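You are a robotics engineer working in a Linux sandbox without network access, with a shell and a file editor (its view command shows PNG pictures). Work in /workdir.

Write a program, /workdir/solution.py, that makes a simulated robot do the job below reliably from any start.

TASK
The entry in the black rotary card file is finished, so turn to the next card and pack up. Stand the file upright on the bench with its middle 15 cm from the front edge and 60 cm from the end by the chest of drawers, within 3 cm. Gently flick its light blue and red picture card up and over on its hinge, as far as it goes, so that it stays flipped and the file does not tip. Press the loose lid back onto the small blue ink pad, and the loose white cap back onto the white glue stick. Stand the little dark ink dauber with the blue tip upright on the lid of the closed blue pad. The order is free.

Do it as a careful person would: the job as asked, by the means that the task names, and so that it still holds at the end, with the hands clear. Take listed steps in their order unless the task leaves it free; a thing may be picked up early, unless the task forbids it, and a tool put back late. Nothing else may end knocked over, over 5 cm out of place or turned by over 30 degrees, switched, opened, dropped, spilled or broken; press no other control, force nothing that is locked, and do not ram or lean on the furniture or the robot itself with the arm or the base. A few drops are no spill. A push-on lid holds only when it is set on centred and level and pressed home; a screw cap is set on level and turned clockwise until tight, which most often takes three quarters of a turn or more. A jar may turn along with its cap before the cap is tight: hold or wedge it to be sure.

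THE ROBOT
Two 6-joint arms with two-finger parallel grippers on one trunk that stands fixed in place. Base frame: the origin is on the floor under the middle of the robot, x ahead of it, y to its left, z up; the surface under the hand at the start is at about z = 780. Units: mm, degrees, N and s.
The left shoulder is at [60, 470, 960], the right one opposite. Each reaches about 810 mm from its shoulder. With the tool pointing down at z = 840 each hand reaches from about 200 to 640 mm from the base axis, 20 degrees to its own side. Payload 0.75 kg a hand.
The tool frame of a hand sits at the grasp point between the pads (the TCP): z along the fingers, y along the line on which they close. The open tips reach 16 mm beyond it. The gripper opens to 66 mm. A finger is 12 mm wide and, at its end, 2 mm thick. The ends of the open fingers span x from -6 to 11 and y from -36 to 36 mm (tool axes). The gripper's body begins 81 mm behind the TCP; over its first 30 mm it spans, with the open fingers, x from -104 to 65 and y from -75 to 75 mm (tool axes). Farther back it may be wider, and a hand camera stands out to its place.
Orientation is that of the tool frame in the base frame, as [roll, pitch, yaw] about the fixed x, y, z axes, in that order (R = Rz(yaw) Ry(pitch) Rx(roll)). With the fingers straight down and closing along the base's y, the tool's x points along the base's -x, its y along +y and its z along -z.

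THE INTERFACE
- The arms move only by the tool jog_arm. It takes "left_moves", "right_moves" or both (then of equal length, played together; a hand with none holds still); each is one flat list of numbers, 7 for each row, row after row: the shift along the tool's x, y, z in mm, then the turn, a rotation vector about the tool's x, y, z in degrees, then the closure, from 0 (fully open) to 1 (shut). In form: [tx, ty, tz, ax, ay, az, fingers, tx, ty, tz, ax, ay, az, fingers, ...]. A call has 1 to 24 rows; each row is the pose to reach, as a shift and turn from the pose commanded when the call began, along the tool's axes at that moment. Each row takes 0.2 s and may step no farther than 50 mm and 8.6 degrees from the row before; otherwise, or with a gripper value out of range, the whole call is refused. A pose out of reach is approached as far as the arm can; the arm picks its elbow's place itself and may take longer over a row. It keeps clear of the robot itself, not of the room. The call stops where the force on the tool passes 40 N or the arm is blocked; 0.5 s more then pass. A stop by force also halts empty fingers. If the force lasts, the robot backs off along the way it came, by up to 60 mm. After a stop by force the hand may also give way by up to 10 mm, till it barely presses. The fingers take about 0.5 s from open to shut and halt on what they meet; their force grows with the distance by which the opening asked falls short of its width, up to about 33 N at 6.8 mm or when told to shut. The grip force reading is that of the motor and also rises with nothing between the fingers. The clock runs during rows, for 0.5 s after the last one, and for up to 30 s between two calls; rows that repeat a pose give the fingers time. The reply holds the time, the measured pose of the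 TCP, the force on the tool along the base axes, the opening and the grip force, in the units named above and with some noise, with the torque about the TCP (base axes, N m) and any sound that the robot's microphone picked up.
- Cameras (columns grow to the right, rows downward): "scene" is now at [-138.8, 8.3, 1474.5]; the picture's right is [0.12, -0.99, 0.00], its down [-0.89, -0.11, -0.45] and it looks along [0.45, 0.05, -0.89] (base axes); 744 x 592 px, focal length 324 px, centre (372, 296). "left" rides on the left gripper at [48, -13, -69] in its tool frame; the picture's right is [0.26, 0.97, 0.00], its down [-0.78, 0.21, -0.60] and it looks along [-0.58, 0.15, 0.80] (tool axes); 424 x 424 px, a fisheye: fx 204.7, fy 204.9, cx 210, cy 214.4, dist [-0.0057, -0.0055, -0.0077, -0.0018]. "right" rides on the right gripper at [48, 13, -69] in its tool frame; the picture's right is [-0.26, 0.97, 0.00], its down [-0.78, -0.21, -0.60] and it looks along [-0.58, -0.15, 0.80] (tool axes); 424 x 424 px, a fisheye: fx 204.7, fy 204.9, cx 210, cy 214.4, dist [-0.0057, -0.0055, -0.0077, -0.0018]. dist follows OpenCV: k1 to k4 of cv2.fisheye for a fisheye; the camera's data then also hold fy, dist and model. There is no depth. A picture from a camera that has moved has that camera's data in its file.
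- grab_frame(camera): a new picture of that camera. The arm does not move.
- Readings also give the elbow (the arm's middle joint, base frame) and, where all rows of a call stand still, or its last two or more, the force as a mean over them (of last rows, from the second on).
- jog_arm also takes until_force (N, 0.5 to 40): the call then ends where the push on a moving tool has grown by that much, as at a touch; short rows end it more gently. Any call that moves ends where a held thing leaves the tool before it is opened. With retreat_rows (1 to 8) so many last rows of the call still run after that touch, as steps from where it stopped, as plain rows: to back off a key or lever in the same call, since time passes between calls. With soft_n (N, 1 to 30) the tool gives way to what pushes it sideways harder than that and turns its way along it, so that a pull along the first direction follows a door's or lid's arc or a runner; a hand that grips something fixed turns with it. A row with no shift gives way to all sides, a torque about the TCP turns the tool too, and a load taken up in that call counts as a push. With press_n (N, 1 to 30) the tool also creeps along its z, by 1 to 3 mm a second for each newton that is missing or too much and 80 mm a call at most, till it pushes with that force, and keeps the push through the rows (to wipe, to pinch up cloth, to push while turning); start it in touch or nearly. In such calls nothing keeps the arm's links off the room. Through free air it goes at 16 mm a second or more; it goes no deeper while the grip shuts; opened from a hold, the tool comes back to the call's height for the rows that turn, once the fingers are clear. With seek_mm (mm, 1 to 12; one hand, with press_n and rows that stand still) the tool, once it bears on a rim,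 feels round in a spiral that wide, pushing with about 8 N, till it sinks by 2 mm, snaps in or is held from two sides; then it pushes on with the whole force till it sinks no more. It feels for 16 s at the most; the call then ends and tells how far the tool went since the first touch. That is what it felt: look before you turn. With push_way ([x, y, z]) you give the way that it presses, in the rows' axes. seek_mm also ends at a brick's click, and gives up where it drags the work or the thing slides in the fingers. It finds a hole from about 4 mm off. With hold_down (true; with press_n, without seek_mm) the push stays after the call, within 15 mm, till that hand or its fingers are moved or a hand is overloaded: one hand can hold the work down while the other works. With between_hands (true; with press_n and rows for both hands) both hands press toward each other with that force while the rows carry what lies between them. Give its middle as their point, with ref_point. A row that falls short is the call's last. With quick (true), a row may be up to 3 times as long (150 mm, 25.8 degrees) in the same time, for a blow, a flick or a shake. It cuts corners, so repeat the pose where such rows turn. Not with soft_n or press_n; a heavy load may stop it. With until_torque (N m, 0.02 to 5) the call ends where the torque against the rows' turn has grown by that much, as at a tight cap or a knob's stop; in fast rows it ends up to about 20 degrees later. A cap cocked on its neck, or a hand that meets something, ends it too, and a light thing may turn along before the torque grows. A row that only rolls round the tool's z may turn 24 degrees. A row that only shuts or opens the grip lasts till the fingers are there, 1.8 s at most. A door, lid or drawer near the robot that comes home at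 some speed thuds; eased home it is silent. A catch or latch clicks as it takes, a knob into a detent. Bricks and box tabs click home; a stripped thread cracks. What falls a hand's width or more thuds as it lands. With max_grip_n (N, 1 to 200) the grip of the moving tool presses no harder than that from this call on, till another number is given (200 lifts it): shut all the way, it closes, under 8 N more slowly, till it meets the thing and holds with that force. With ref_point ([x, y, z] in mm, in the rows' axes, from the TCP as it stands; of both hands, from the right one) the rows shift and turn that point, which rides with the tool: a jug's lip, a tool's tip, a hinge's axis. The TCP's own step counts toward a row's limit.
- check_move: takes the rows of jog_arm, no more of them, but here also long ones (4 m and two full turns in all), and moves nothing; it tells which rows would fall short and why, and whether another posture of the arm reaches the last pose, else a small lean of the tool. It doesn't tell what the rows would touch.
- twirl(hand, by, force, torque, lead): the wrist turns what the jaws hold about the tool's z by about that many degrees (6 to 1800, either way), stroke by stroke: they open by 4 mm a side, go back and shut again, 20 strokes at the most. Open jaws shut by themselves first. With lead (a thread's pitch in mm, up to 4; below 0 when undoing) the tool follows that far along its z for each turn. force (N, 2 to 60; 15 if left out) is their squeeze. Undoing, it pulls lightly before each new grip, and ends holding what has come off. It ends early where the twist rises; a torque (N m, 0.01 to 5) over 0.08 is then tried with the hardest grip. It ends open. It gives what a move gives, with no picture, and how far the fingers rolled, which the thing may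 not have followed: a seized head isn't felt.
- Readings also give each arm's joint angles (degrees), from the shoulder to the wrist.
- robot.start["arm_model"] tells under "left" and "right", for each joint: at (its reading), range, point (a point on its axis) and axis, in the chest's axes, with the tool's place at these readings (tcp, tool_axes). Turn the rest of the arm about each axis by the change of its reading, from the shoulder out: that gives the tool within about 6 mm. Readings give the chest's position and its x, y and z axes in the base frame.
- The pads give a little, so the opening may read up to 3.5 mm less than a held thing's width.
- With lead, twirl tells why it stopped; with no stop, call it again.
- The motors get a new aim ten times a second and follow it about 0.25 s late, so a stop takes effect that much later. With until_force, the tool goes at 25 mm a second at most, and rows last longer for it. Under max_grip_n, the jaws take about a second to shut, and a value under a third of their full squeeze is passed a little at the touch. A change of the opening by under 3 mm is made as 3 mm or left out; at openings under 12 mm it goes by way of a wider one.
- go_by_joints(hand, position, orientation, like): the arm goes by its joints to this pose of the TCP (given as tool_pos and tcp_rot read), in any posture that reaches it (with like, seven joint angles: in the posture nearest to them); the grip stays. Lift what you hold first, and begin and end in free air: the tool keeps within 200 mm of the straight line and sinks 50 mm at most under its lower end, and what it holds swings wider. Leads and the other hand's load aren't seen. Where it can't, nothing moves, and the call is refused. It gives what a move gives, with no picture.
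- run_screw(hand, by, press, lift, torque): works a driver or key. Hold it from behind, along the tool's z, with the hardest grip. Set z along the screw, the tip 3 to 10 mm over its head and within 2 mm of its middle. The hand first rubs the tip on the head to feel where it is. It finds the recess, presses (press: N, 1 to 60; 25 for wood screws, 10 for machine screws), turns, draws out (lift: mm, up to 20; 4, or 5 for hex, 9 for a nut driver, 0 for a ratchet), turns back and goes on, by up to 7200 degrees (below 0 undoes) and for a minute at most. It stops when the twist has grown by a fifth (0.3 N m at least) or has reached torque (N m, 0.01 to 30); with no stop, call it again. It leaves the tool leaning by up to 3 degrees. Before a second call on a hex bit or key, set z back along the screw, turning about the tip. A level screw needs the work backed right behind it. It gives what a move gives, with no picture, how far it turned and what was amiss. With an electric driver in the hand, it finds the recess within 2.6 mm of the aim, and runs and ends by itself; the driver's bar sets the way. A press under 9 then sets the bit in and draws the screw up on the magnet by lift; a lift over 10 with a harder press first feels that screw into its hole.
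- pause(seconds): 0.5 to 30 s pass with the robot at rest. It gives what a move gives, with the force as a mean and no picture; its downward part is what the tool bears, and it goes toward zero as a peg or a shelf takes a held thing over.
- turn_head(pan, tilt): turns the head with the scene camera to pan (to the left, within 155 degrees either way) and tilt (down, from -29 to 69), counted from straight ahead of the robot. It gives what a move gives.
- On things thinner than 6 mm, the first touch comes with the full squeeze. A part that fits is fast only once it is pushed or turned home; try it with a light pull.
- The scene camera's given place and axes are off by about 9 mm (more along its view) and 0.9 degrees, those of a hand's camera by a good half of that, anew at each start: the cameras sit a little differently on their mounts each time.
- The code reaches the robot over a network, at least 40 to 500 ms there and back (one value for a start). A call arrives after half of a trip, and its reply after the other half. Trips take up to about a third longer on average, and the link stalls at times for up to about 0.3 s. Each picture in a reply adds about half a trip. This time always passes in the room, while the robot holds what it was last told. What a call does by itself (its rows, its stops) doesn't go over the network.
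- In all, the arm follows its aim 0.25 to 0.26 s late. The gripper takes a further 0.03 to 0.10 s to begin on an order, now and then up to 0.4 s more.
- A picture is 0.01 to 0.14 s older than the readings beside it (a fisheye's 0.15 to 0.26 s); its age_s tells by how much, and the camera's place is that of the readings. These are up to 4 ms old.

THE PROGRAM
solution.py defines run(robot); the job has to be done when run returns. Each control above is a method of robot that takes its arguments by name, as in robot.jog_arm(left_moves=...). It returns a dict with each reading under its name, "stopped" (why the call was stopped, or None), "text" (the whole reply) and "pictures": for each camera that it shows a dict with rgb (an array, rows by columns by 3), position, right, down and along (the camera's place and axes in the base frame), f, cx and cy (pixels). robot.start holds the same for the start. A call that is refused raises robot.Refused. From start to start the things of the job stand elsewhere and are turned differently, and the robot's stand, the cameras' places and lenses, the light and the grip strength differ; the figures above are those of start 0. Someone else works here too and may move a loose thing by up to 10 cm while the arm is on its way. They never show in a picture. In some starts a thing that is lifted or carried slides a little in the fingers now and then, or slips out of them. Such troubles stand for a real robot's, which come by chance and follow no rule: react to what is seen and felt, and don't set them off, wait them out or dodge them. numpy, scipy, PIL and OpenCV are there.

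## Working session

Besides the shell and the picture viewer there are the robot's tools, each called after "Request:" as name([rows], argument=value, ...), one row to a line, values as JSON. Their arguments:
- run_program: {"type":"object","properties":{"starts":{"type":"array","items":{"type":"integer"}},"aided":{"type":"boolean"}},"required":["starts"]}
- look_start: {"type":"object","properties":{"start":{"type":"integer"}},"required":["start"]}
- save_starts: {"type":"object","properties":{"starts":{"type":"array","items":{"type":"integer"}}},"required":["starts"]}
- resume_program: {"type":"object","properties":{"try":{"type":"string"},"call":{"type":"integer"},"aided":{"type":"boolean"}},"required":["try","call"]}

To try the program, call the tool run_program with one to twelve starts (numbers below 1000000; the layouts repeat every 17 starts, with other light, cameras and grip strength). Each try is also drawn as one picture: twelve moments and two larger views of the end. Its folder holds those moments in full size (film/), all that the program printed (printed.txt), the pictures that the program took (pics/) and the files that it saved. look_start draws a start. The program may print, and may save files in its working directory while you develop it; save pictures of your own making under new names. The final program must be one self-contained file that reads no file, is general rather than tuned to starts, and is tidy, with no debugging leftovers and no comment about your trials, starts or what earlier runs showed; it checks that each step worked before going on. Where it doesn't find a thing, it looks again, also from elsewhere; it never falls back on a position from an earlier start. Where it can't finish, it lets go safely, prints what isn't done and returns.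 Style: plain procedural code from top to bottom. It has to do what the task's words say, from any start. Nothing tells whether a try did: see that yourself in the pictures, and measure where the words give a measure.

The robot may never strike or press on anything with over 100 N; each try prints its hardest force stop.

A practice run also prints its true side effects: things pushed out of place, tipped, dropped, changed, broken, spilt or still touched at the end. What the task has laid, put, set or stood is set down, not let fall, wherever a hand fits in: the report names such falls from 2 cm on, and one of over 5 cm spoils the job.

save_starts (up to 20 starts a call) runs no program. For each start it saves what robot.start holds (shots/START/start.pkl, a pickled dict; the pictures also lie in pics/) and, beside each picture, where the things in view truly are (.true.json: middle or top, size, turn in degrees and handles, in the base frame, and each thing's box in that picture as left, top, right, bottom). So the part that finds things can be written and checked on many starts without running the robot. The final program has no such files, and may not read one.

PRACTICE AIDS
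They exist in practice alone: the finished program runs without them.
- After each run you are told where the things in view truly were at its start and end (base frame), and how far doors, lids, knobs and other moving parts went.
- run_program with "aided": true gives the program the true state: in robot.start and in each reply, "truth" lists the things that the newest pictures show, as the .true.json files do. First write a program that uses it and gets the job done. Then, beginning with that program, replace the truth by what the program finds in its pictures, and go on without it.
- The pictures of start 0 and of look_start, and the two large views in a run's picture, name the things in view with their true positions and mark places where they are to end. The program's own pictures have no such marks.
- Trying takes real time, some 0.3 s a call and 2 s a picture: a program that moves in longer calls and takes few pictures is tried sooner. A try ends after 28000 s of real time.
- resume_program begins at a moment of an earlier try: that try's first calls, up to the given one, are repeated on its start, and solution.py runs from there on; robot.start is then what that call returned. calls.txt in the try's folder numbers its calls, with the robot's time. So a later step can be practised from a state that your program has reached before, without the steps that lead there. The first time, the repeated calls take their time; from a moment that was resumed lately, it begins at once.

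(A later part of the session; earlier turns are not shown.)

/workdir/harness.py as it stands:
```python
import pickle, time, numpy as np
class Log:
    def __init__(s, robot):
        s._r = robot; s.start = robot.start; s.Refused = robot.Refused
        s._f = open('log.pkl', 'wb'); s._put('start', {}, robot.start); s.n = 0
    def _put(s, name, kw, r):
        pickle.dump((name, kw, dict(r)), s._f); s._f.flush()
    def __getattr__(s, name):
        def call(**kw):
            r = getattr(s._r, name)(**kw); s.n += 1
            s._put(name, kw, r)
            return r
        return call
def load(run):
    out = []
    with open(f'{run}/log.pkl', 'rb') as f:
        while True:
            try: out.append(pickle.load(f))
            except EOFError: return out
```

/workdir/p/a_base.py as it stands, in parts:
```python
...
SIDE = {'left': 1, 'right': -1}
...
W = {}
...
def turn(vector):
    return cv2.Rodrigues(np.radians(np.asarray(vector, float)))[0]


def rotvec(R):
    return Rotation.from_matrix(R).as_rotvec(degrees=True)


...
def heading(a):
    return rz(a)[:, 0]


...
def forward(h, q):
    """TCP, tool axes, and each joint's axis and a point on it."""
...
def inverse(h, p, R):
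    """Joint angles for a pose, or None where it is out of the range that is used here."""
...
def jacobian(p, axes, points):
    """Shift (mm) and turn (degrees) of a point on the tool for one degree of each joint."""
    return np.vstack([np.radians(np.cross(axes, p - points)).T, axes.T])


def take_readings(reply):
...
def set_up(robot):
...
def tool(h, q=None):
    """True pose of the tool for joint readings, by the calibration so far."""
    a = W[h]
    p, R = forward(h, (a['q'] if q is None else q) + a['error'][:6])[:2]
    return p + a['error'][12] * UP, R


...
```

```bash
cd /workdir; cat runs/006_start23/id.txt; head -25 runs/006_start20/id.txt
```

```text
anchor 1.6 q [-0.09  1.08  0.40 -0.08  0.21 -0.20] aim [ 0.13 -1.31  0.75 -0.20 -0.20  0.20] p [ -3.55  -0.96 -10.69] r [-0.11  1.69  0.14] [15.9, -9.0, -0.7]
hold1 2.7 q [-0.06  0.95  0.63 -0.10 -0.05 -0.08] aim [ 0.00 -0.33  0.30  0.00  0.00  0.00] p [ -3.82  -0.71 -10.78] r [-0.10  1.53  0.06] [0.6, -1.5, -2.9]
hold1 3.7 q [-0.05  0.96  0.60 -0.09 -0.01 -0.08] aim [ 0.00 -0.33  0.30  0.00  0.00  0.00] p [ -3.78  -0.64 -10.68] r [-0.10  1.54  0.07] [0.4, -0.8, -2.3]
hold1 4.8 q [-0.05  0.96  0.57 -0.09  0.05 -0.08] aim [ 0.00 -0.33  0.30  0.00  0.00  0.00] p [ -3.81  -0.64 -10.55] r [-0.10  1.57  0.07] [0.5, -1.0, -3.0]
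hold1 5.8 q [-0.03  0.95  0.56 -0.09  0.05 -0.07] aim [ 0.00 -0.33  0.30  0.00  0.00  0.00] p [ -3.78  -0.52 -10.46] r [-0.09  1.56  0.07] [0.8, -1.5, -2.6]
hold1 6.9 q [-0.03  0.94  0.56 -0.09  0.06 -0.07] aim [ 0.00 -0.33  0.30  0.00  0.00  0.00] p [ -3.78  -0.52 -10.38] r [-0.09  1.56  0.07] [0.0, -1.4, -1.9]
hold1 7.9 q [-0.03  0.93  0.55 -0.09  0.06 -0.07] aim [ 0.00 -0.33  0.30  0.00  0.00  0.00] p [ -3.78  -0.52 -10.29] r [-0.09  1.55  0.07] [1.7, -1.3, -2.9]
hold1 9.0 q [-0.02  0.91  0.54 -0.08  0.08 -0.07] aim [ 0.00 -0.33  0.30  0.00  0.00  0.00] p [ -3.75  -0.40 -10.03] r [-0.09  1.53  0.08] [0.8, -1.2, -1.7]
hold1 10.1 q [-0.01  0.89  0.55 -0.08  0.06 -0.07] aim [ 0.00 -0.33  0.30  0.00  0.00  0.00] p [-3.73 -0.35 -9.97] r [-0.09  1.51  0.08] [1.1, -0.9, -2.3]
hold1 11.1 q [-0.01  0.88  0.55 -0.08  0.07 -0.07] aim [ 0.00 -0.33  0.30  0.00  0.00  0.00] p [-3.73 -0.35 -9.88] r [-0.09  1.50  0.08] [1.6, -1.1, -1.9]
hold1 12.2 q [-0.01  0.87  0.54 -0.08  0.08 -0.07] aim [ 0.00 -0.33  0.30  0.00  0.00  0.00] p [-3.73 -0.35 -9.79] r [-0.09  1.49  0.08] [1.2, -0.9, -1.5]
hold10 15.0 q [-0.01  0.86  0.55 -0.08  0.09 -0.06] aim [ 0.00 -0.33  0.30  0.00  0.00  0.00] p [-3.76 -0.28 -9.71] r [-0.08  1.49  0.08] [0.6, -0.4, -1.2]
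hold10 17.9 q [ 0.01  0.84  0.54 -0.07  0.10 -0.06] aim [ 0.00 -0.33  0.30  0.00  0.00  0.00] p [-3.73 -0.16 -9.53] r [-0.08  1.48  0.09] [1.3, -0.6, -1.6]
hold10 20.7 q [ 0.03  0.86  0.53 -0.08  0.14 -0.09] aim [ 0.00 -0.33  0.30  0.00  0.00  0.00] p [-3.90 -0.02 -9.67] r [-0.09  1.54  0.15] [1.0, -0.4, -1.4]
hold10 23.6 q [ 0.04  0.84  0.53 -0.10  0.16 -0.03] aim [ 0.00 -0.33  0.30  0.00  0.00  0.00] p [-3.90  0.01 -9.49] r [-0.10  1.53  0.11] [1.0, -0.7, -0.9]
hold10 26.5 q [ 0.06  0.83  0.53 -0.11  0.17 -0.02] aim [ 0.00 -0.33  0.30  0.00  0.00  0.00] p [-3.93  0.15 -9.41] r [-0.11  1.52  0.12] [1.2, -0.3, -0.4]
pause 28.3 q [ 0.06  0.81  0.55 -0.11  0.15 -0.02] aim [ 0.00 -0.33  0.30  0.00  0.00  0.00] p [-3.99  0.15 -9.35] r [-0.11  1.51  0.12] [1.8, -0.7, -1.1]
pause 30.2 q [ 0.06  0.79  0.56 -0.11  0.13 -0.02] aim [ 0.00 -0.33  0.30  0.00  0.00  0.00] p [-3.93  0.15 -9.22] r [-0.11  1.47  0.12] [0.8, -0.4, -0.8]
pause 32.0 q [ 0.06  0.78  0.56 -0.11  0.13 -0.02] aim [ 0.00 -0.33  0.30  0.00  0.00  0.00] p [-3.93  0.15 -9.14] r [-0.11  1.47  0.12] [0.6, -1.1, -0.8]
pause 33.9 q [ 0.06  0.78  0.56 -0.11  0.13 -0.02] aim [ 0.00 -0.33  0.30  0.00  0.00  0.00] p [-3.93  0.15 -9.14] r [-0.11  1.47  0.12] [1.5, -0.7, -1.2]
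zero 34.9 q [ 0.08  0.74  0.53 -0.11  0.16 -0.01] aim [ 0.00 -0.33  0.30  0.00  0.00  0.00] p [-3.83  0.31 -8.70] r [-0.10  1.42  0.13] [1.4, -0.5, 0.0]
zero 36.0 q [ 0.08  0.74  0.53 -0.11  0.16 -0.01] aim [ 0.00 -0.33  0.30  0.00  0.00  0.00] p [-3.83  0.31 -8.70] r [-0.10  1.42  0.13] [1.1, -0.7, -0.8]
zero 37.1 q [ 0.10  0.74  0.53 -0.15  0.16  0.01] aim [ 0.00 -0.33  0.30  0.00  0.00  0.00] p [-3.83  0.29 -8.70] r [-0.14  1.42  0.14] [0.6, -1.0, -0.8]
zero 38.1 q [ 0.10  0.73  0.52 -0.15  0.16  0.01] aim [ 0.00 -0.33  0.30  0.00  0.00  0.00] p [-3.82  0.29 -8.61] r [-0.14  1.42  0.14] [0.9, -0.4, -0.5]
ramp 39.4 q [ 0.07  0.75  0.55  0.00  0.15  0.01] aim [ 0.06 -0.13  0.42  0.10  0.10  0.10] p [-3.94  0.56 -8.87] r [ 0.00  1.45  0.07] [0.0, 0.1, 0.2]
ramp 40.6 q [ 0.08  0.78  0.55  0.06  0.37 -0.00] aim [ 0.12  0.07  0.54  0.20  0.20  0.20] p [-4.72  0.83 -9.28] r [ 0.05  1.70  0.07] [-3.8, 1.2, -0.7]
ramp 41.9 q [ 0.20  0.78  0.56  0.07  0.37  0.60] aim [ 0.18  0.27  0.66  0.30  0.30  0.30] p [-4.79  1.79 -9.28] r [ 0.16  1.71 -0.42] [2.4, -3.0, 4.8]
ramp 43.2 q [ 0.32  0.79  0.63  0.07  0.47  0.71] aim [ 0.24  0.47  0.78  0.40  0.40  0.40] p [-5.48  2.68 -9.78] r [ 0.17  1.88 -0.41] [-1.7, -0.2, 3.3]
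ramp 44.4 q [ 0.31  0.84  0.77  0.49  0.49  0.60] aim [ 0.30  0.67  0.90  0.50  0.50  0.50] p [ -6.38   3.86 -10.91] r [ 0.54  2.10 -0.46] [3.5, -0.9, 5.2]
ramp 45.7 q [ 0.31  0.90  1.13  0.49  0.46  0.60] aim [ 0.36  0.87  1.02  0.60  0.60  0.60] p [ -8.31   3.86 -13.27] r [ 0.54  2.49 -0.46] [1.2, -1.5, 4.7]
ramp 47.0 q [ 0.40  1.23  1.26  0.93  0.50  0.53] aim [ 0.42  1.07  1.14  0.70  0.70  0.70] p [ -9.43   5.81 -16.52] r [ 0.93  2.99 -0.48] [-2.6, 2.2, 2.9]
ramp 48.3 q [ 0.40  1.40  1.37  0.92  0.60  0.49] aim [ 0.48  1.27  1.26  0.80  0.80  0.80] p [-10.51   5.83 -18.38] r [ 0.91  3.37 -0.43] [0.5, -0.3, 4.9]
ramp 49.5 q [ 0.43  1.45  1.59  0.89  0.63  0.51] aim [ 0.54  1.47  1.38  0.90  0.90  0.90] p [-11.89   5.90 -19.93] r [ 0.88  3.67 -0.41] [1.3, -0.9, 5.3]
ramp 51.0 q [ 0.58  1.86  1.83  0.83  1.03  1.15] aim [ 0.60  1.67  1.50  1.00  1.00  1.00] p [-15.04   6.91 -24.45] r [ 0.89  4.73 -0.88] [-5.4, 2.0, 1.7]
ramp 52.3 q [ 0.62  2.02  1.83  0.92  1.26  1.20] aim [ 0.66  1.87  1.62  1.10  1.10  1.10] p [-15.98   7.42 -25.70] r [ 0.97  5.12 -0.92] [-6.2, 2.6, 1.5]
ramp 53.5 q [ 0.81  2.23  1.97  0.93  1.19  1.34] aim [ 0.72  2.07  1.74  1.20  1.20  1.20] p [-16.78   8.87 -27.92] r [ 0.99  5.40 -0.88] [-4.7, 2.0, 1.7]
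ramp 54.8 q [ 0.82  2.39  1.95  1.00  1.25  1.33] aim [ 0.78  2.27  1.86  1.30  1.30  1.30] p [-17.05   9.21 -29.06] r [ 1.04  5.60 -0.89] [-1.2, -0.9, 3.6]
ramp 56.1 q [ 0.81  2.65  2.05  1.42  1.28  1.12] aim [ 0.84  2.47  1.98  1.40  1.40  1.40] p [-18.00  10.39 -31.50] r [ 1.40  5.99 -0.86] [3.5, -1.1, 4.7]
ramp 57.3 q [ 0.81  2.64  2.10  1.21  1.34  1.12] aim [ 0.74  2.15  1.79  1.24  1.24  1.24] p [-18.48   9.70 -31.70] r [ 1.21  6.09 -0.78] [-7.0, 4.2, 0.6]
ramp 58.6 q [ 0.76  2.67  2.05  1.14  1.37  1.11] aim [ 0.65  1.83  1.60  1.08  1.08  1.08] p [-18.32   9.13 -31.68] r [ 1.15  6.10 -0.80] [-2.1, 1.7, 0.3]
ramp 59.8 q [ 0.54  2.62  1.99  1.16  1.36  0.85] aim [ 0.55  1.51  1.40  0.92  0.92  0.92] p [-17.84   7.57 -31.03] r [ 1.15  5.98 -0.76] [-7.7, 5.9, -4.2]
ramp 61.1 q [ 0.55  2.63  1.90  0.91  1.16  0.92] aim [ 0.46  1.19  1.21  0.76  0.76  0.76] p [-16.67   6.89 -30.61] r [ 0.92  5.70 -0.72] [-6.1, 4.1, -5.0]
ramp 62.3 q [ 0.42  2.60  1.77  0.84  0.79  0.92] aim [ 0.36  0.87  1.02  0.60  0.60  0.60] p [-14.59   5.68 -29.67] r [ 0.87  5.17 -0.82] [-4.0, 3.0, -7.0]
ramp 63.6 q [ 0.22  2.56  1.46  0.74  0.78  0.29] aim [ 0.26  0.55  0.83  0.44  0.44  0.44] p [-12.72   3.87 -27.79] r [ 0.71  4.80 -0.36] [0.0, 0.4, -5.9]
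ramp 64.8 q [ 0.21  2.31  1.42  0.31  0.37  0.39] aim [ 0.17  0.23  0.64  0.28  0.28  0.28] p [-10.83   2.53 -25.53] r [ 0.33  4.10 -0.30] [1.6, -0.3, -8.1]
ramp 66.1 q [ 0.10  2.03  1.32  0.31  0.31  0.29] aim [ 0.07 -0.09  0.44  0.12  0.12  0.12] p [ -9.78   1.66 -22.86] r [ 0.32  3.66 -0.31] [-1.4, 1.0, -7.6]
ramp 67.4 q [ 0.09  1.67  1.05 -0.08  0.28  0.14] aim [-0.02 -0.41  0.25 -0.04 -0.04 -0.04] p [ -7.83   0.42 -18.69] r [-0.06  3.00 -0.01] [-1.0, -0.1, -7.4]
ramp 68.6 q [-0.04  1.51  0.75 -0.10  0.22  0.12] aim [-0.12 -0.73  0.06 -0.20 -0.20 -0.20] p [ -5.81  -0.61 -15.86] r [-0.07  2.48 -0.13] [-1.1, 1.3, -8.4]
ramp 69.9 q [-0.13  1.24  0.52 -0.37  0.06 -0.35] aim [-0.22 -1.05 -0.13 -0.36 -0.36 -0.36] p [ -3.77  -2.10 -12.50] r [-0.39  1.82  0.35] [-1.6, -0.9, -8.7]
ramp 71.1 q [-0.33  0.64  0.34 -0.35 -0.34 -0.55] aim [-0.31 -1.37 -0.32 -0.52 -0.52 -0.52] p [-1.05 -3.59 -6.68] r [-0.42  0.65  0.34] [3.5, -1.6, -6.1]
ramp 72.4 q [-0.40  0.50  0.13 -0.88 -0.32 -0.50] aim [-0.41 -1.69 -0.52 -0.68 -0.68 -0.68] p [ 0.09 -5.79 -4.43] r [-0.90  0.32  0.41] [-0.5, -0.5, -7.7]
ramp 73.7 q [-0.41  0.24 -0.06 -0.87 -0.45 -0.45] aim [-0.50 -2.01 -0.71 -0.84 -0.84 -0.84] p [ 1.69 -5.83 -1.28] r [-0.89 -0.25  0.35] [-1.7, 1.6, -8.9]
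pause 76.5 q [-0.41  0.17 -0.28 -0.89 -0.42 -0.89] aim [-0.50 -2.01 -0.71 -0.84 -0.84 -0.84] p [ 2.83 -5.92  0.49] r [-0.99 -0.52  0.79] [4.4, -2.8, -5.5]
pause 79.4 q [-0.42  0.07 -0.27 -0.89 -0.53 -0.89] aim [-0.50 -2.01 -0.71 -0.84 -0.84 -0.84] p [ 3.20 -5.94  1.30] r [-1.00 -0.72  0.79] [6.4, -2.5, -3.7]
pause 82.2 q [-0.42  0.02 -0.32 -0.87 -0.53 -0.95] aim [-0.50 -2.01 -0.71 -0.84 -0.84 -0.84] p [ 3.52 -5.88  2.02] r [-0.98 -0.83  0.83] [6.5, -3.2, -3.5]
pause 85.1 q [-0.46 -0.09 -0.37 -0.81 -0.53 -0.99] aim [-0.50 -2.01 -0.71 -0.84 -0.84 -0.84] p [ 3.77 -6.06  3.08] r [-0.94 -0.97  0.80] [5.5, -2.8, -4.0]
anchor 1.6 q [-0.05  0.86  0.44 -0.26  0.46  0.10] aim [ 0.13  0.64  0.75 -0.20 -0.20  0.20] p [-4.49 -1.13 -9.34] r [-0.22  1.77 -0.05] [3.1, -2.2, 5.4]
hold1 2.5 q [ 0.05  0.93  0.61 -0.19  0.09  0.24] aim [ 0.00 -0.33  0.30  0.00  0.00  0.00] p [ -4.16  -0.16 -10.60] r [-0.14  1.63 -0.11] [3.8, -1.6, -0.7]
hold1 3.4 q [ 0.05  0.92  0.61 -0.19  0.09  0.24] aim [ 0.00 -0.33  0.30  0.00  0.00  0.00] p [ -4.16  -0.16 -10.51] r [-0.14  1.62 -0.11] [1.2, -0.4, -1.1]
hold1 4.3 q [ 0.06  0.94  0.56 -0.19  0.12  0.24] aim [ 0.00 -0.33  0.30  0.00  0.00  0.00] p [ -4.02  -0.12 -10.40] r [-0.14  1.62 -0.10] [0.9, -0.9, -1.1]
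hold1 5.1 q [ 0.06  0.93  0.56 -0.19  0.13  0.24] aim [ 0.00 -0.33  0.30  0.00  0.00  0.00] p [ -4.02  -0.12 -10.32] r [-0.14  1.61 -0.10] [1.1, -1.4, -1.5]
hold1 5.9 q [ 0.05  0.92  0.56 -0.19  0.11  0.24] aim [ 0.00 -0.33  0.30  0.00  0.00  0.00] p [ -3.96  -0.15 -10.25] r [-0.14  1.59 -0.11] [1.0, -1.5, -0.7]
hold1 6.8 q [ 0.05  0.91  0.56 -0.19  0.12  0.24] aim [ 0.00 -0.33  0.30  0.00  0.00  0.00] p [ -3.96  -0.15 -10.17] r [-0.14  1.58 -0.11] [1.7, -1.0, -0.9]
hold1 7.6 q [ 0.05  0.90  0.55 -0.19  0.12  0.24] aim [ 0.00 -0.33  0.30  0.00  0.00  0.00] p [ -3.96  -0.15 -10.08] r [-0.14  1.58 -0.11] [1.4, -0.7, -1.4]
hold1 8.5 q [ 0.06  0.90  0.56 -0.19  0.08  0.24] aim [ 0.00 -0.33  0.30  0.00  0.00  0.00] p [ -3.84  -0.11 -10.04] r [-0.14  1.54 -0.10] [2.0, 0.0, -2.1]
hold1 9.3 q [ 0.05  0.88  0.56 -0.20  0.09  0.23] aim [ 0.00 -0.33  0.30  0.00  0.00  0.00] p [-3.87 -0.23 -9.95] r [-0.15  1.53 -0.11] [0.9, -0.7, -0.4]
hold1 10.2 q [ 0.05  0.87  0.56 -0.20  0.10  0.23] aim [ 0.00 -0.33  0.30  0.00  0.00  0.00] p [-3.87 -0.23 -9.87] r [-0.15  1.53 -0.11] [1.2, -1.2, -2.1]
hold10 12.8 q [ 0.05  0.87  0.54 -0.20  0.10  0.23] aim [ 0.00 -0.33  0.30  0.00  0.00  0.00] p [-3.80 -0.19 -9.78] r [-0.14  1.51 -0.11] [0.8, -0.2, -0.2]
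hold10 15.5 q [ 0.05  0.86  0.52 -0.20  0.11  0.23] aim [ 0.00 -0.33  0.30  0.00  0.00  0.00] p [-3.69 -0.22 -9.60] r [-0.15  1.49 -0.11] [1.7, -0.3, -1.0]
hold10 18.1 q [ 0.05  0.84  0.53 -0.20  0.08  0.23] aim [ 0.00 -0.33  0.30  0.00  0.00  0.00] p [-3.64 -0.22 -9.47] r [-0.15  1.45 -0.11] [0.8, -1.3, -0.8]
hold10 20.8 q [ 0.04  0.81  0.54 -0.16  0.10  0.22] aim [ 0.00 -0.33  0.30  0.00  0.00  0.00] p [-3.74 -0.16 -9.30] r [-0.11  1.45 -0.12] [0.6, -1.3, -0.1]
hold10 23.4 q [ 0.05  0.79  0.55 -0.16  0.09  0.22] aim [ 0.00 -0.33  0.30  0.00  0.00  0.00] p [-3.72 -0.12 -9.15] r [-0.11  1.42 -0.12] [1.3, -0.2, -1.6]
pause 25.1 q [ 0.05  0.79  0.55 -0.16  0.09  0.22] aim [ 0.00 -0.33  0.30  0.00  0.00  0.00] p [-3.72 -0.12 -9.15] r [-0.11  1.42 -0.12] [1.5, -1.6, -1.0]
pause 26.7 q [ 0.05  0.78  0.54 -0.16  0.09  0.22] aim [ 0.00 -0.33  0.30  0.00  0.00  0.00] p [-3.72 -0.12 -9.07] r [-0.11  1.42 -0.12] [0.6, -0.5, -1.0]
pause 28.3 q [ 0.05  0.77  0.54 -0.16  0.10  0.22] aim [ 0.00 -0.33  0.30  0.00  0.00  0.00] p [-3.71 -0.12 -8.98] r [-0.11  1.41 -0.12] [1.6, -0.4, -0.5]
pause 29.9 q [ 0.05  0.77  0.54 -0.16  0.10  0.22] aim [ 0.00 -0.33  0.30  0.00  0.00  0.00] p [-3.71 -0.12 -8.98] r [-0.11  1.41 -0.12] [2.1, -0.2, -0.4]
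zero 30.8 q [ 0.05  0.76  0.54 -0.16  0.11  0.22] aim [ 0.00 -0.33  0.30  0.00  0.00  0.00] p [-3.71 -0.12 -8.89] r [-0.11  1.40 -0.12] [2.1, -1.7, -0.2]
zero 31.6 q [ 0.05  0.75  0.55 -0.16  0.07  0.22] aim [ 0.00 -0.33  0.30  0.00  0.00  0.00] p [-3.66 -0.12 -8.85] r [-0.11  1.37 -0.12] [2.4, -0.9, -1.3]
zero 32.5 q [ 0.05  0.76  0.54 -0.16  0.07  0.22] aim [ 0.00 -0.33  0.30  0.00  0.00  0.00] p [-3.59 -0.07 -8.85] r [-0.11  1.36 -0.11] [0.3, -1.3, -0.6]
zero 33.4 q [ 0.05  0.76  0.54 -0.16  0.07  0.22] aim [ 0.00 -0.33  0.30  0.00  0.00  0.00] p [-3.59 -0.07 -8.85] r [-0.11  1.36 -0.11] [0.9, -1.6, -0.1]
ramp 34.4 q [ 0.05  0.75  0.55 -0.10  0.07  0.21] aim [ 0.06 -0.13  0.42  0.10  0.10  0.10] p [-3.67  0.10 -8.85] r [-0.06  1.37 -0.12] [3.1, -1.7, 0.9]
```

```bash
cd /workdir; cat > t8.py <<'E'
exec(open('p/a_base.py').read())
from harness import load
np.set_printoptions(precision=2, suppress=True, linewidth=200,floatmode='fixed',sign=' ')
class Rb: pass
def data(run):
    L=load(run); r=Rb(); r.start=L[0][2]; set_up(r); C={}; D=[]
    for n,k,x in L[1:]:
        if 'clock' not in x: continue
        take_readings(x)
        if n=='go_by_joints': h=k['hand']; C[h]=(np.array(k['position']),Rotation.from_euler('xyz',k['orientation'],degrees=True).as_matrix())
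        elif n=='jog_arm':
            h='left' if 'left_moves' in k else 'right'; row=np.array(k[h+'_moves']).reshape(-1,7)[-1]; p,R=C[h]; C[h]=(p+R@row[:3],R@turn(row[3:6]))
        else: continue
        D.append((h,C[h],tool(h),W[h]['q'].copy(),row if n=='jog_arm' else None))
    return D
if __name__=='__main__':
  L=load('runs/003_start10')
  for n,k,x in L[28:40]:
    if n=='jog_arm': print(np.array(k['left_moves']).reshape(-1,7)[-1])
  for run in ('runs/006_start23','runs/006_start20'):
    D=data(run)
    for h,(p,R),(pm,Rm),q,row in D[19:]:
        f=lambda R:Rotation.from_matrix(R)
        print(p,pm-p,f(R).as_euler('xyz',degrees=True)%360,f(Rm).as_euler('xyz',degrees=True)%360,'tool err',rotvec(R.T@Rm),q-inverse(h,p,R))
E
python3 t8.py
```

```text
[ 140.44 -216.55  -34.90  -23.51   23.51  -87.75    0.00]
[ 0.00  0.00  0.00  0.00  0.00  0.00  0.30]
[ 0.00  0.00  0.00  0.00  0.00  0.00  0.50]
[ 0.00  0.00  0.00  0.00  0.00  0.00  0.75]
[ 0.00  0.00  0.00  0.00  0.00  0.00  1.00]
[ 0.00  0.00  0.00  0.00  0.00  0.00  0.00]
[ 448.76  250.70  930.96] [-1.95  1.43 -9.57] [ 180.00   10.03  150.00] [ 180.16    8.58  150.17] tool err [ 0.13  1.45 -0.17] [ 0.10  1.06  0.22 -0.15  0.16  0.01]
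[ 448.18  251.90  928.69] [-1.34  0.52 -7.56] [ 179.89    9.61  149.91] [ 180.01    8.55  150.07] tool err [ 0.09  1.06 -0.16] [ 0.01  0.88  0.13 -0.10  0.05 -0.09]
[ 447.60  253.11  926.43] [-1.30 -0.07 -5.70] [ 179.79    9.19  149.81] [ 179.96    8.30  150.06] tool err [ 0.14  0.90 -0.24] [-0.04  0.72  0.01 -0.14  0.17 -0.20]
[ 447.00  254.32  924.17] [-0.29 -0.40 -3.45] [ 179.69    8.77  149.72] [ 179.86    8.29  149.56] tool err [ 0.20  0.48  0.16] [ 0.02  0.51 -0.10 -0.23  0.07  0.30]
[ 446.39  255.53  921.94] [ 0.15 -0.51 -1.72] [ 179.59    8.35  149.63] [ 179.85    8.11  149.57] tool err [ 0.27  0.23  0.06] [ 0.08  0.32 -0.15 -0.33  0.07  0.31]
[ 445.76  256.75  919.71] [ 0.58 -0.26 -0.62] [ 179.49    7.92  149.54] [ 179.49    7.89  149.46] tool err [ 0.01  0.03  0.08] [ 0.01  0.17 -0.13 -0.01 -0.01  0.10]
[ 445.13  257.98  917.49] [-0.47 -0.54 -0.76] [ 179.39    7.50  149.45] [ 179.49    7.50  149.46] tool err [ 0.10 -0.00 -0.01] [-0.05  0.03  0.11 -0.11 -0.14 -0.00]
[ 444.48  259.21  915.29] [ 0.15  0.48 -1.81] [ 179.30    7.08  149.36] [ 179.11    6.99  149.39] tool err [-0.19  0.09 -0.03] [-0.02  0.17  0.12  0.23 -0.20 -0.17]
[ 443.82  260.44  913.09] [-0.12 -0.20 -1.48] [ 179.21    6.65  149.27] [ 179.14    6.62  149.45] tool err [-0.09  0.04 -0.18] [-0.08  0.13  0.11  0.12 -0.20 -0.31]
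[ 443.15  261.68  910.91] [-0.62 -0.71 -0.84] [ 179.12    6.23  149.18] [ 179.17    6.32  149.47] tool err [ 0.02 -0.08 -0.29] [-0.11 -0.02  0.21 -0.01 -0.27 -0.39]
[ 442.47  262.92  908.74] [-2.19  0.48 -3.19] [ 179.03    5.80  149.09] [ 179.19    5.25  149.02] tool err [ 0.17  0.55  0.09] [-0.02  0.20  0.33 -0.17  0.03  0.15]
[ 441.78  264.17  906.58] [-2.06  0.13 -2.29] [ 178.94    5.38  149.01] [ 179.12    4.86  148.96] tool err [ 0.18  0.51  0.05] [-0.04  0.16  0.21 -0.18  0.16  0.10]
[ 441.07  265.42  904.43] [-1.34  0.55 -2.35] [ 178.86    4.95  148.92] [ 179.11    4.58  149.00] tool err [ 0.24  0.37 -0.08] [ 0.09  0.16  0.23 -0.27 -0.01  0.14]
[ 440.36  266.68  902.30] [-0.69 -0.29 -1.36] [ 178.78    4.53  148.83] [ 179.06    4.38  149.00] tool err [ 0.27  0.15 -0.16] [ 0.04  0.12  0.09 -0.30 -0.05  0.03]
[ 439.63  267.93  900.18] [-0.22 -0.05 -1.67] [ 178.70    4.10  148.74] [ 178.70    3.98  148.98] tool err [-0.01  0.13 -0.24] [-0.03  0.18  0.07  0.02 -0.12 -0.28]
[ 440.79  265.92  903.58] [-2.13  1.60 -5.28] [ 178.83    4.78  148.88] [ 178.90    3.88  149.08] tool err [ 0.06  0.90 -0.18] [ 0.06  0.49  0.31 -0.03  0.10 -0.12]
[ 441.92  263.92  907.01] [-3.40  3.02 -8.69] [ 178.96    5.46  149.02] [ 178.96    3.88  149.08] tool err [-0.00  1.58 -0.03] [ 0.11  0.84  0.45  0.06  0.29  0.03]
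[ 443.02  261.93  910.48] [ -4.85   3.43 -11.50] [ 179.10    6.14  149.16] [ 178.96    4.00  149.11] tool err [-0.14  2.14  0.09] [-0.01  1.12  0.58  0.24  0.44 -0.07]
[ 444.09  259.95  913.97] [ -5.23   4.24 -14.58] [ 179.24    6.82  149.31] [ 179.17    4.29  149.18] tool err [-0.06  2.53  0.16] [ 0.10  1.44  0.69  0.15  0.40  0.16]
[ 445.13  257.98  917.49] [ -5.05   4.13 -17.16] [ 179.39    7.50  149.45] [ 179.22    4.82  149.08] tool err [-0.13  2.68  0.40] [ 0.06  1.74  0.75  0.24  0.19  0.32]
[ 446.14  256.02  921.04] [ -5.32   3.59 -18.83] [ 179.55    8.18  149.59] [ 179.35    5.19  149.55] tool err [-0.19  2.99  0.07] [-0.05  2.02  0.63  0.30  0.34 -0.15]
[ 447.12  254.08  924.62] [ -5.31   3.44 -20.16] [ 179.71    8.85  149.74] [ 179.72    5.89  149.66] tool err [ 0.02  2.96  0.10] [ 0.04  2.08  0.78  0.03  0.09  0.11]
[ 448.07  252.14  928.23] [ -5.77   4.10 -21.09] [ 179.87    9.53  149.89] [ 179.73    6.34  149.65] tool err [-0.11  3.19  0.25] [ 0.02  2.12  0.88  0.19  0.19  0.17]
[ 448.98  250.22  931.87] [ -5.60   3.99 -20.57] [ 180.04   10.20  150.04] [ 180.09    7.00  150.00] tool err [ 0.06  3.20  0.03] [ 0.11  2.08  0.80 -0.04  0.32  0.18]
[ 449.87  248.31  935.54] [ -5.23   4.01 -21.40] [ 180.22   10.88  150.19] [ 180.10    7.53  149.89] tool err [-0.07  3.35  0.29] [ 0.08  2.25  0.69  0.10  0.42  0.32]
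[ 450.72  246.42  939.23] [ -5.04   3.60 -21.73] [ 180.40   11.55  150.34] [ 180.41    8.19  150.42] tool err [-0.00  3.36 -0.10] [ 0.09  2.30  0.65 -0.01  0.42  0.01]
[ 451.55  244.54  942.96] [ -4.23   2.86 -19.64] [ 180.59   12.22  150.50] [ 180.43    9.36  150.42] tool err [-0.15  2.86  0.05] [-0.01  2.02  0.67  0.17  0.18 -0.03]
[ 452.34  242.67  946.71] [ -5.10   2.24 -21.14] [ 180.78   12.89  150.65] [ 180.92    9.68  150.57] tool err [ 0.15  3.20  0.04] [ 0.00  2.20  0.65 -0.20  0.36  0.18]
[ 453.09  240.82  950.48] [ -4.48   3.27 -21.77] [ 180.98   13.55  150.81] [ 180.90   10.26  150.51] tool err [-0.02  3.30  0.24] [ 0.09  2.26  0.65 -0.03  0.39  0.39]
[ 448.76  250.70  930.96] [-1.93  1.00 -9.81] [ 180.00   10.03  150.00] [ 180.13    8.64  149.91] tool err [ 0.14  1.40  0.09] [ 0.05  1.09  0.24 -0.16  0.07  0.22]
[ 448.18  251.90  928.69] [-1.33 -0.01 -7.54] [ 179.89    9.61  149.91] [ 180.08    8.63  149.89] tool err [ 0.19  0.98  0.01] [-0.01  0.88  0.13 -0.20 -0.03  0.11]
[ 447.60  253.11  926.43] [-1.46 -0.01 -5.60] [ 179.79    9.19  149.81] [ 179.89    8.27  149.79] tool err [ 0.10  0.92  0.02] [-0.06  0.69  0.02 -0.09  0.21  0.01]
[ 447.00  254.32  924.18] [-0.90 -0.50 -3.76] [ 179.69    8.77  149.72] [ 179.70    8.20  149.69] tool err [ 0.02  0.57  0.03] [-0.12  0.50 -0.03  0.01  0.10 -0.09]
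[ 446.39  255.53  921.94] [-0.87  0.14 -2.58] [ 179.59    8.35  149.63] [ 179.67    7.87  149.72] tool err [ 0.07  0.48 -0.08] [-0.01  0.31  0.02 -0.06  0.15 -0.07]
[ 445.76  256.75  919.71] [-0.57 -0.64 -1.09] [ 179.49    7.92  149.54] [ 179.68    7.75  149.70] tool err [ 0.17  0.18 -0.15] [-0.03  0.15 -0.02 -0.19  0.05 -0.09]
[ 445.13  257.98  917.49] [ 0.29 -0.45 -1.48] [ 179.39    7.50  149.45] [ 179.32    7.36  149.55] tool err [-0.08  0.14 -0.10] [-0.08  0.27 -0.11  0.11 -0.02 -0.23]
[ 444.48  259.20  915.29] [-0.48 -0.78 -1.58] [ 179.30    7.08  149.36] [ 179.32    6.97  149.55] tool err [ 0.00  0.11 -0.19] [-0.13  0.17  0.06  0.02 -0.12 -0.33]
[ 443.82  260.44  913.09] [-0.52 -0.74 -2.08] [ 179.21    6.65  149.27] [ 179.08    6.39  149.38] tool err [-0.14  0.27 -0.11] [-0.20  0.29 -0.03  0.20  0.00 -0.40]
[ 443.15  261.68  910.91] [-0.17 -0.87 -0.86] [ 179.12    6.23  149.18] [ 179.07    6.25  149.38] tool err [-0.07 -0.02 -0.20] [-0.15  0.10  0.03  0.10 -0.15 -0.40]
[ 442.47  262.92  908.74] [-0.20 -0.55 -1.14] [ 179.03    5.80  149.09] [ 179.01    5.82  148.89] tool err [-0.00 -0.02  0.20] [-0.08  0.10  0.10  0.01 -0.21  0.11]
[ 441.77  264.16  906.58] [-0.25 -1.24 -1.91] [ 178.94    5.38  149.01] [ 179.07    5.31  148.97] tool err [ 0.13  0.07  0.03] [-0.11  0.26  0.00 -0.13 -0.18 -0.01]
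[ 441.07  265.41  904.43] [ 0.39 -1.06 -1.62] [ 178.86    4.95  148.92] [ 178.77    4.95  148.80] tool err [-0.08  0.00  0.11] [-0.14  0.27 -0.07  0.11 -0.20 -0.08]
[ 440.35  266.67  902.30] [-0.32 -0.78 -1.33] [ 178.78    4.53  148.83] [ 178.78    4.54  148.80] tool err [ 0.01 -0.01  0.03] [-0.11  0.12  0.10  0.01 -0.23 -0.09]
[ 439.62  267.93  900.18] [-0.87 -0.58 -1.60] [ 178.70    4.10  148.74] [ 178.80    4.15  148.89] tool err [ 0.09 -0.05 -0.15] [-0.08  0.02  0.31 -0.09 -0.37 -0.19]
[ 440.78  265.92  903.58] [-2.71  1.48 -6.15] [ 178.83    4.78  148.88] [ 178.86    3.85  148.90] tool err [ 0.03  0.93  0.00] [-0.01  0.50  0.48  0.02 -0.05 -0.03]
[ 441.91  263.91  907.01] [-3.41  2.90 -8.69] [ 178.96    5.46  149.02] [ 178.99    3.96  149.00] tool err [ 0.03  1.51  0.05] [ 0.11  0.81  0.51  0.03  0.19  0.13]
[ 443.02  261.92  910.48] [ -4.77   3.64 -11.84] [ 179.10    6.14  149.16] [ 179.22    4.03  149.08] tool err [ 0.13  2.11  0.11] [ 0.15  1.13  0.64 -0.08  0.35  0.28]
[ 444.09  259.94  913.97] [ -4.77   4.50 -14.14] [ 179.24    6.82  149.31] [ 179.22    4.39  149.39] tool err [-0.03  2.43 -0.05] [ 0.18  1.40  0.67  0.10  0.36  0.05]
[ 445.13  257.98  917.49] [ -4.25   4.26 -16.93] [ 179.39    7.50  149.45] [ 179.24    4.98  149.47] tool err [-0.15  2.52  0.01] [ 0.12  1.74  0.71  0.24  0.07 -0.01]
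[ 446.14  256.02  921.04] [ -4.38   3.66 -18.14] [ 179.55    8.18  149.59] [ 179.51    5.37  149.49] tool err [-0.02  2.80  0.12] [ 0.10  1.99  0.53  0.09  0.28  0.17]
[ 447.12  254.07  924.62] [ -4.74   4.44 -18.92] [ 179.71    8.85  149.74] [ 179.51    5.80  149.49] tool err [-0.17  3.05  0.26] [ 0.11  2.04  0.59  0.25  0.42  0.23]
[ 448.07  252.14  928.23] [ -5.51   4.37 -20.69] [ 179.87    9.53  149.89] [ 179.91    6.20  149.97] tool err [ 0.02  3.33 -0.07] [ 0.14  2.19  0.68  0.01  0.46  0.07]
[ 448.98  250.22  931.87] [ -5.61   3.80 -20.55] [ 180.04   10.20  150.04] [ 180.10    6.87  150.10] tool err [ 0.05  3.33 -0.06] [ 0.09  2.17  0.65 -0.04  0.51  0.05]
[ 449.87  248.31  935.54] [ -5.12   4.32 -20.55] [ 180.22   10.88  150.19] [ 180.21    7.57  150.17] tool err [-0.00  3.30  0.01] [ 0.16  2.15  0.66  0.00  0.50  0.18]
[ 450.73  246.42  939.24] [ -4.70   4.39 -21.18] [ 180.40   11.55  150.34] [ 180.29    8.37  150.10] tool err [-0.07  3.18  0.22] [ 0.17  2.14  0.79  0.07  0.25  0.37]
[ 451.55  244.54  942.96] [ -3.59   4.05 -20.20] [ 180.59   12.22  150.50] [ 180.37    9.36  150.58] tool err [-0.23  2.86 -0.11] [ 0.13  2.05  0.74  0.23  0.08 -0.08]
[ 452.34  242.67  946.71] [ -4.91   4.13 -21.12] [ 180.78   12.89  150.65] [ 180.82    9.77  150.79] tool err [ 0.02  3.11 -0.17] [ 0.18  2.01  0.93 -0.08  0.17  0.08]
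[ 453.10  240.82  950.48] [ -4.62   4.48 -21.57] [ 180.98   13.55  150.81] [ 180.87   10.49  150.80] tool err [-0.11  3.06 -0.04] [ 0.18  1.99  1.04  0.05  0.04  0.16]
```

```bash
cd /workdir; cat > t9.py <<'E'
exec(open('p/a_base.py').read())
from harness import load
import pickle
np.set_printoptions(precision=2, suppress=True, linewidth=200,floatmode='fixed',sign=' ')
class Rb: pass
for run in ('runs/005_start20','runs/005_start23','runs/005_start25'):
    r=Rb(); r.start=load(run)[0][2]; set_up(r); REC=pickle.load(open(run+'/rec.pkl','rb'))
    for h in SIDE:
        D=[x for x in REC if x['h']==h]; q=np.array([x['q'] for x in D]); dq=q-[x['before'] for x in D]; le=np.array([x['aim'] for x in D])-q; way=np.array([x['way'] for x in D])
        L=[]
        for a in q:
            p,R,axes,points=forward(h,a); out=(np.array([points[2],points[3],p-120*R[:,2]])-points[0])@heading(a[0]); L.append(out@[0.0074,0.0034,0.0059])
        L=np.array(L); print(run,h)
        for j in range(6):
            k=(dq[:,j]*way[:,j]>0.15); s=way[k,j]
            X=np.c_[s*0+1,s,(L[k]-4.5),s*(L[k]-4.5)][:,:4 if j==1 else 2]; c=np.linalg.lstsq(X,le[k,j],rcond=None)[0]
            big=np.abs(dq[k,j])>8; e=(le[k,j]-X@c)*s
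            print('   j',j,k.sum(),c,'res',e.std().round(2),'long',e[big].mean().round(2) if big.any() else '')
E
python3 t9.py
```

```text
runs/005_start20 left
   j 0 37 [ 0.05  0.12] res 0.11 long 0.05
   j 1 37 [-1.07  0.86 -0.21  0.09] res 0.12 long 0.08
   j 2 42 [-0.34  0.43] res 0.18 long 0.03
   j 3 48 [-0.07  0.04] res 0.19 long 
   j 4 45 [-0.19  0.14] res 0.21 long 0.12
   j 5 50 [ 0.11  0.07] res 0.23 long 0.18
runs/005_start20 right
   j 0 21 [-0.05  0.09] res 0.11 long -0.02
   j 1 44 [-1.11  0.94 -0.20  0.09] res 0.15 long -0.06
   j 2 47 [-0.33  0.29] res 0.22 long 0.04
   j 3 40 [ 0.12  0.08] res 0.2 long 
   j 4 50 [-0.08  0.15] res 0.22 long 0.15
   j 5 51 [-0.09  0.07] res 0.3 long 0.07
runs/005_start23 left
   j 0 27 [-0.02  0.06] res 0.08 long 0.05
   j 1 33 [-1.14  0.92 -0.19  0.11] res 0.09 long 0.15
   j 2 47 [-0.36  0.40] res 0.15 long 0.14
   j 3 47 [-0.04 -0.03] res 0.22 long 
   j 4 49 [-0.15  0.06] res 0.16 long 0.08
   j 5 47 [ 0.00 -0.02] res 0.23 long 0.28
runs/005_start23 right
   j 0 21 [ 0.00  0.12] res 0.08 long -0.02
   j 1 29 [-1.06  0.91 -0.20  0.13] res 0.07 long 0.04
   j 2 37 [-0.36  0.28] res 0.15 long 0.22
   j 3 40 [ 0.06  0.04] res 0.26 long 
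   j 4 42 [-0.11  0.11] res 0.18 long 0.11
   j 5 43 [ 0.06  0.07] res 0.37 long 0.28
runs/005_start25 left
   j 0 33 [ 0.06  0.08] res 0.1 long 0.21
   j 1 43 [-1.16  0.91 -0.15  0.12] res 0.14 long 0.0
   j 2 54 [-0.41  0.36] res 0.26 long 0.12
   j 3 34 [-0.03  0.05] res 0.13 long 
   j 4 50 [-0.07  0.09] res 0.2 long 0.23
   j 5 44 [ 0.02  0.06] res 0.19 long 0.28
runs/005_start25 right
   j 0 38 [ 0.08  0.08] res 0.13 long -0.01
   j 1 42 [-1.20  0.96 -0.20  0.09] res 0.16 long 0.08
   j 2 50 [-0.40  0.33] res 0.31 long 0.1
   j 3 47 [-0.03  0.03] res 0.15 long 
   j 4 52 [-0.06  0.18] res 0.22 long 0.14
   j 5 55 [ 0.11  0.05] res 0.27 long 0.05
```

```bash
cd /workdir; cat > t10.py <<'E'
from t8 import *
from scipy.optimize import least_squares
for runs in (['runs/005_start23','runs/006_start23'],['runs/005_start20','runs/006_start20'],['runs/005_start25']):
  for hh in SIDE:
    E=[];JJ=[];F=[];LD=[]
    for run in runs:
        D=data(run); L=[x for n,k,x in load(run)[1:] if n in('jog_arm','go_by_joints')]
        for (h,(p,R),_,q,row),x in zip(D,L):
            if h!=hh: continue
            aim=inverse(h,p,R)
            if aim is None: continue
            pp,RR,axes,points=forward(h,q); JJ.append(jacobian(pp,axes,points)); E.append(aim-q); F.append(np.r_[x[h+'_force'],x[h+'_moment']])
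            LD.append((np.array([points[2],points[3],pp-120*RR[:,2]])-points[0])@heading(q[0])@[0.0074,0.0034,0.0059])
    E,JJ,F,LD=map(np.array,(E,JJ,F,LD)); Jv=JJ[:,:3]*180/np.pi/1000; Jw=JJ[:,3:]
    for mode in ('pos','full','three'):
        def res(x):
            e=E-x[6:12]; e[:,1]-=x[12]*(LD-4.5); tau=-e*x[:6]
            if mode=='pos': f=np.einsum('nij,nj->ni',np.linalg.pinv(Jv.transpose(0,2,1)),tau)
            elif mode=='three': f=np.einsum('nij,nj->ni',np.linalg.pinv(Jv[:,:,:3].transpose(0,2,1)),tau[:,:3])
            else: f=np.einsum('nij,nj->ni',np.linalg.pinv(np.concatenate([Jv,Jw],1).transpose(0,2,1)),tau)[:,:3]
            return np.r_[(f-F[:,:3]).ravel(),x[6:12]*.3]
        s=least_squares(res,np.r_[np.ones(6),np.zeros(7)],loss='soft_l1',f_scale=2); print(runs[0],hh,mode,s.x,s.fun[:-6].reshape(-1,3).std(0),F[:,:3].std(0))
E
python3 t10.py
```

```text
runs/005_start23 left pos [ 1.98  2.78  8.22  2.45  4.00 18.13 -0.03 -0.64 -0.45  0.03  0.35  0.00 -0.02] [ 3.61  2.28  3.48] [ 9.25  5.18  4.41]
runs/005_start23 left full [ 1.24  2.29  4.16 -0.35 -1.29 -0.09 -0.07 -1.47 -0.60 -0.05  0.91 -0.38 -0.07] [ 3.24  1.97  1.61] [ 9.25  5.18  4.41]
runs/005_start23 left three [  0.95   2.23   4.96  36.79 -35.53 -24.44  -0.05  -0.91  -0.28  -0.00   0.00   0.00   0.05] [ 3.56  2.17  3.99] [ 9.25  5.18  4.41]
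runs/005_start23 right pos [ 2.19  2.34  8.80  2.43  3.93  7.29  0.12 -1.18 -0.38 -0.17 -0.39 -0.00 -0.09] [ 2.81  1.78  2.87] [ 8.35  5.20  4.27]
runs/005_start23 right full [ 1.59  2.32  3.64 -0.21  0.48 -0.08 -0.04 -0.83 -0.39  0.48 -0.15 -0.40 -0.13] [ 2.79  1.60  1.66] [ 8.35  5.20  4.27]
runs/005_start23 right three [ 1.39  2.11  4.66  4.13 -3.60  1.75  0.08 -1.23 -0.54  0.00  0.00  0.00 -0.12] [ 2.81  1.74  3.41] [ 8.35  5.20  4.27]
runs/005_start20 left pos [ 1.44  2.61  6.60  1.56  2.44  5.26  0.14 -0.60 -0.57 -0.29  0.76  0.00 -0.08] [ 3.44  2.36  3.28] [ 7.07  4.56  4.47]
runs/005_start20 left full [ 1.04  2.26  3.42 -0.22 -0.25 -0.05 -0.02 -0.87 -0.32  0.27  0.36 -0.27 -0.21] [ 3.15  2.21  1.73] [ 7.07  4.56  4.47]
runs/005_start20 left three [ 1.09  2.23  3.73 -6.50 -1.09  6.96  0.02 -0.93 -0.35 -0.00  0.00  0.00 -0.12] [ 3.31  2.32  3.90] [ 7.07  4.56  4.47]
runs/005_start20 right pos [ 1.87  2.20 12.71  2.89  6.37 -1.53 -0.04 -1.32 -0.28  0.11 -0.35  0.00 -0.15] [ 6.05  4.40  3.17] [ 11.05   7.61   3.91]
runs/005_start20 right full [ 1.13  2.21  2.62  0.08 -0.86 -0.16  0.11 -1.40 -0.82  1.03  1.08  0.34 -0.16] [ 5.07  3.72  2.40] [ 11.05   7.61   3.91]
runs/005_start20 right three [ 1.06  1.88  4.37  5.92 13.55  0.14 -0.03 -1.40 -0.54 -0.00  0.00  0.00 -0.09] [ 5.64  4.12  4.34] [ 11.05   7.61   3.91]
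runs/005_start25 left pos [ 2.29  2.07 12.02  3.54  6.01  2.21  0.00 -1.32 -0.23  0.16 -0.35 -0.00  0.02] [ 6.64  3.79  3.67] [ 12.74   7.27   4.37]
runs/005_start25 left full [ 1.78  2.19  3.78 -0.87 -3.34 -0.52 -0.36 -0.58 -0.08 -0.55 -0.31 -1.42  0.05] [ 5.79  3.52  2.59] [ 12.74   7.27   4.37]
runs/005_start25 left three [  1.14   1.94   5.04  11.93  27.53 -10.54   0.09  -1.25  -0.38   0.00   0.00   0.00   0.07] [ 6.53  3.84  5.18] [ 12.74   7.27   4.37]
runs/005_start25 right pos [ 1.30  1.87  8.75  1.43  4.27 -2.17 -0.15 -0.84 -0.39  0.45  0.08  0.00 -0.14] [ 5.83  5.02  3.02] [ 9.97  7.65  4.03]
runs/005_start25 right full [ 1.13  2.22  1.83  0.80 -0.04 -0.42  1.29 -0.88 -0.28 -0.29 -0.02  3.00 -0.19] [ 4.96  4.23  2.74] [ 9.97  7.65  4.03]
runs/005_start25 right three [ 0.88  1.75  3.31 12.71  8.47  9.22  0.10 -0.97 -0.35  0.00  0.00  0.00 -0.22] [ 5.35  4.55  4.43] [ 9.97  7.65  4.03]
```

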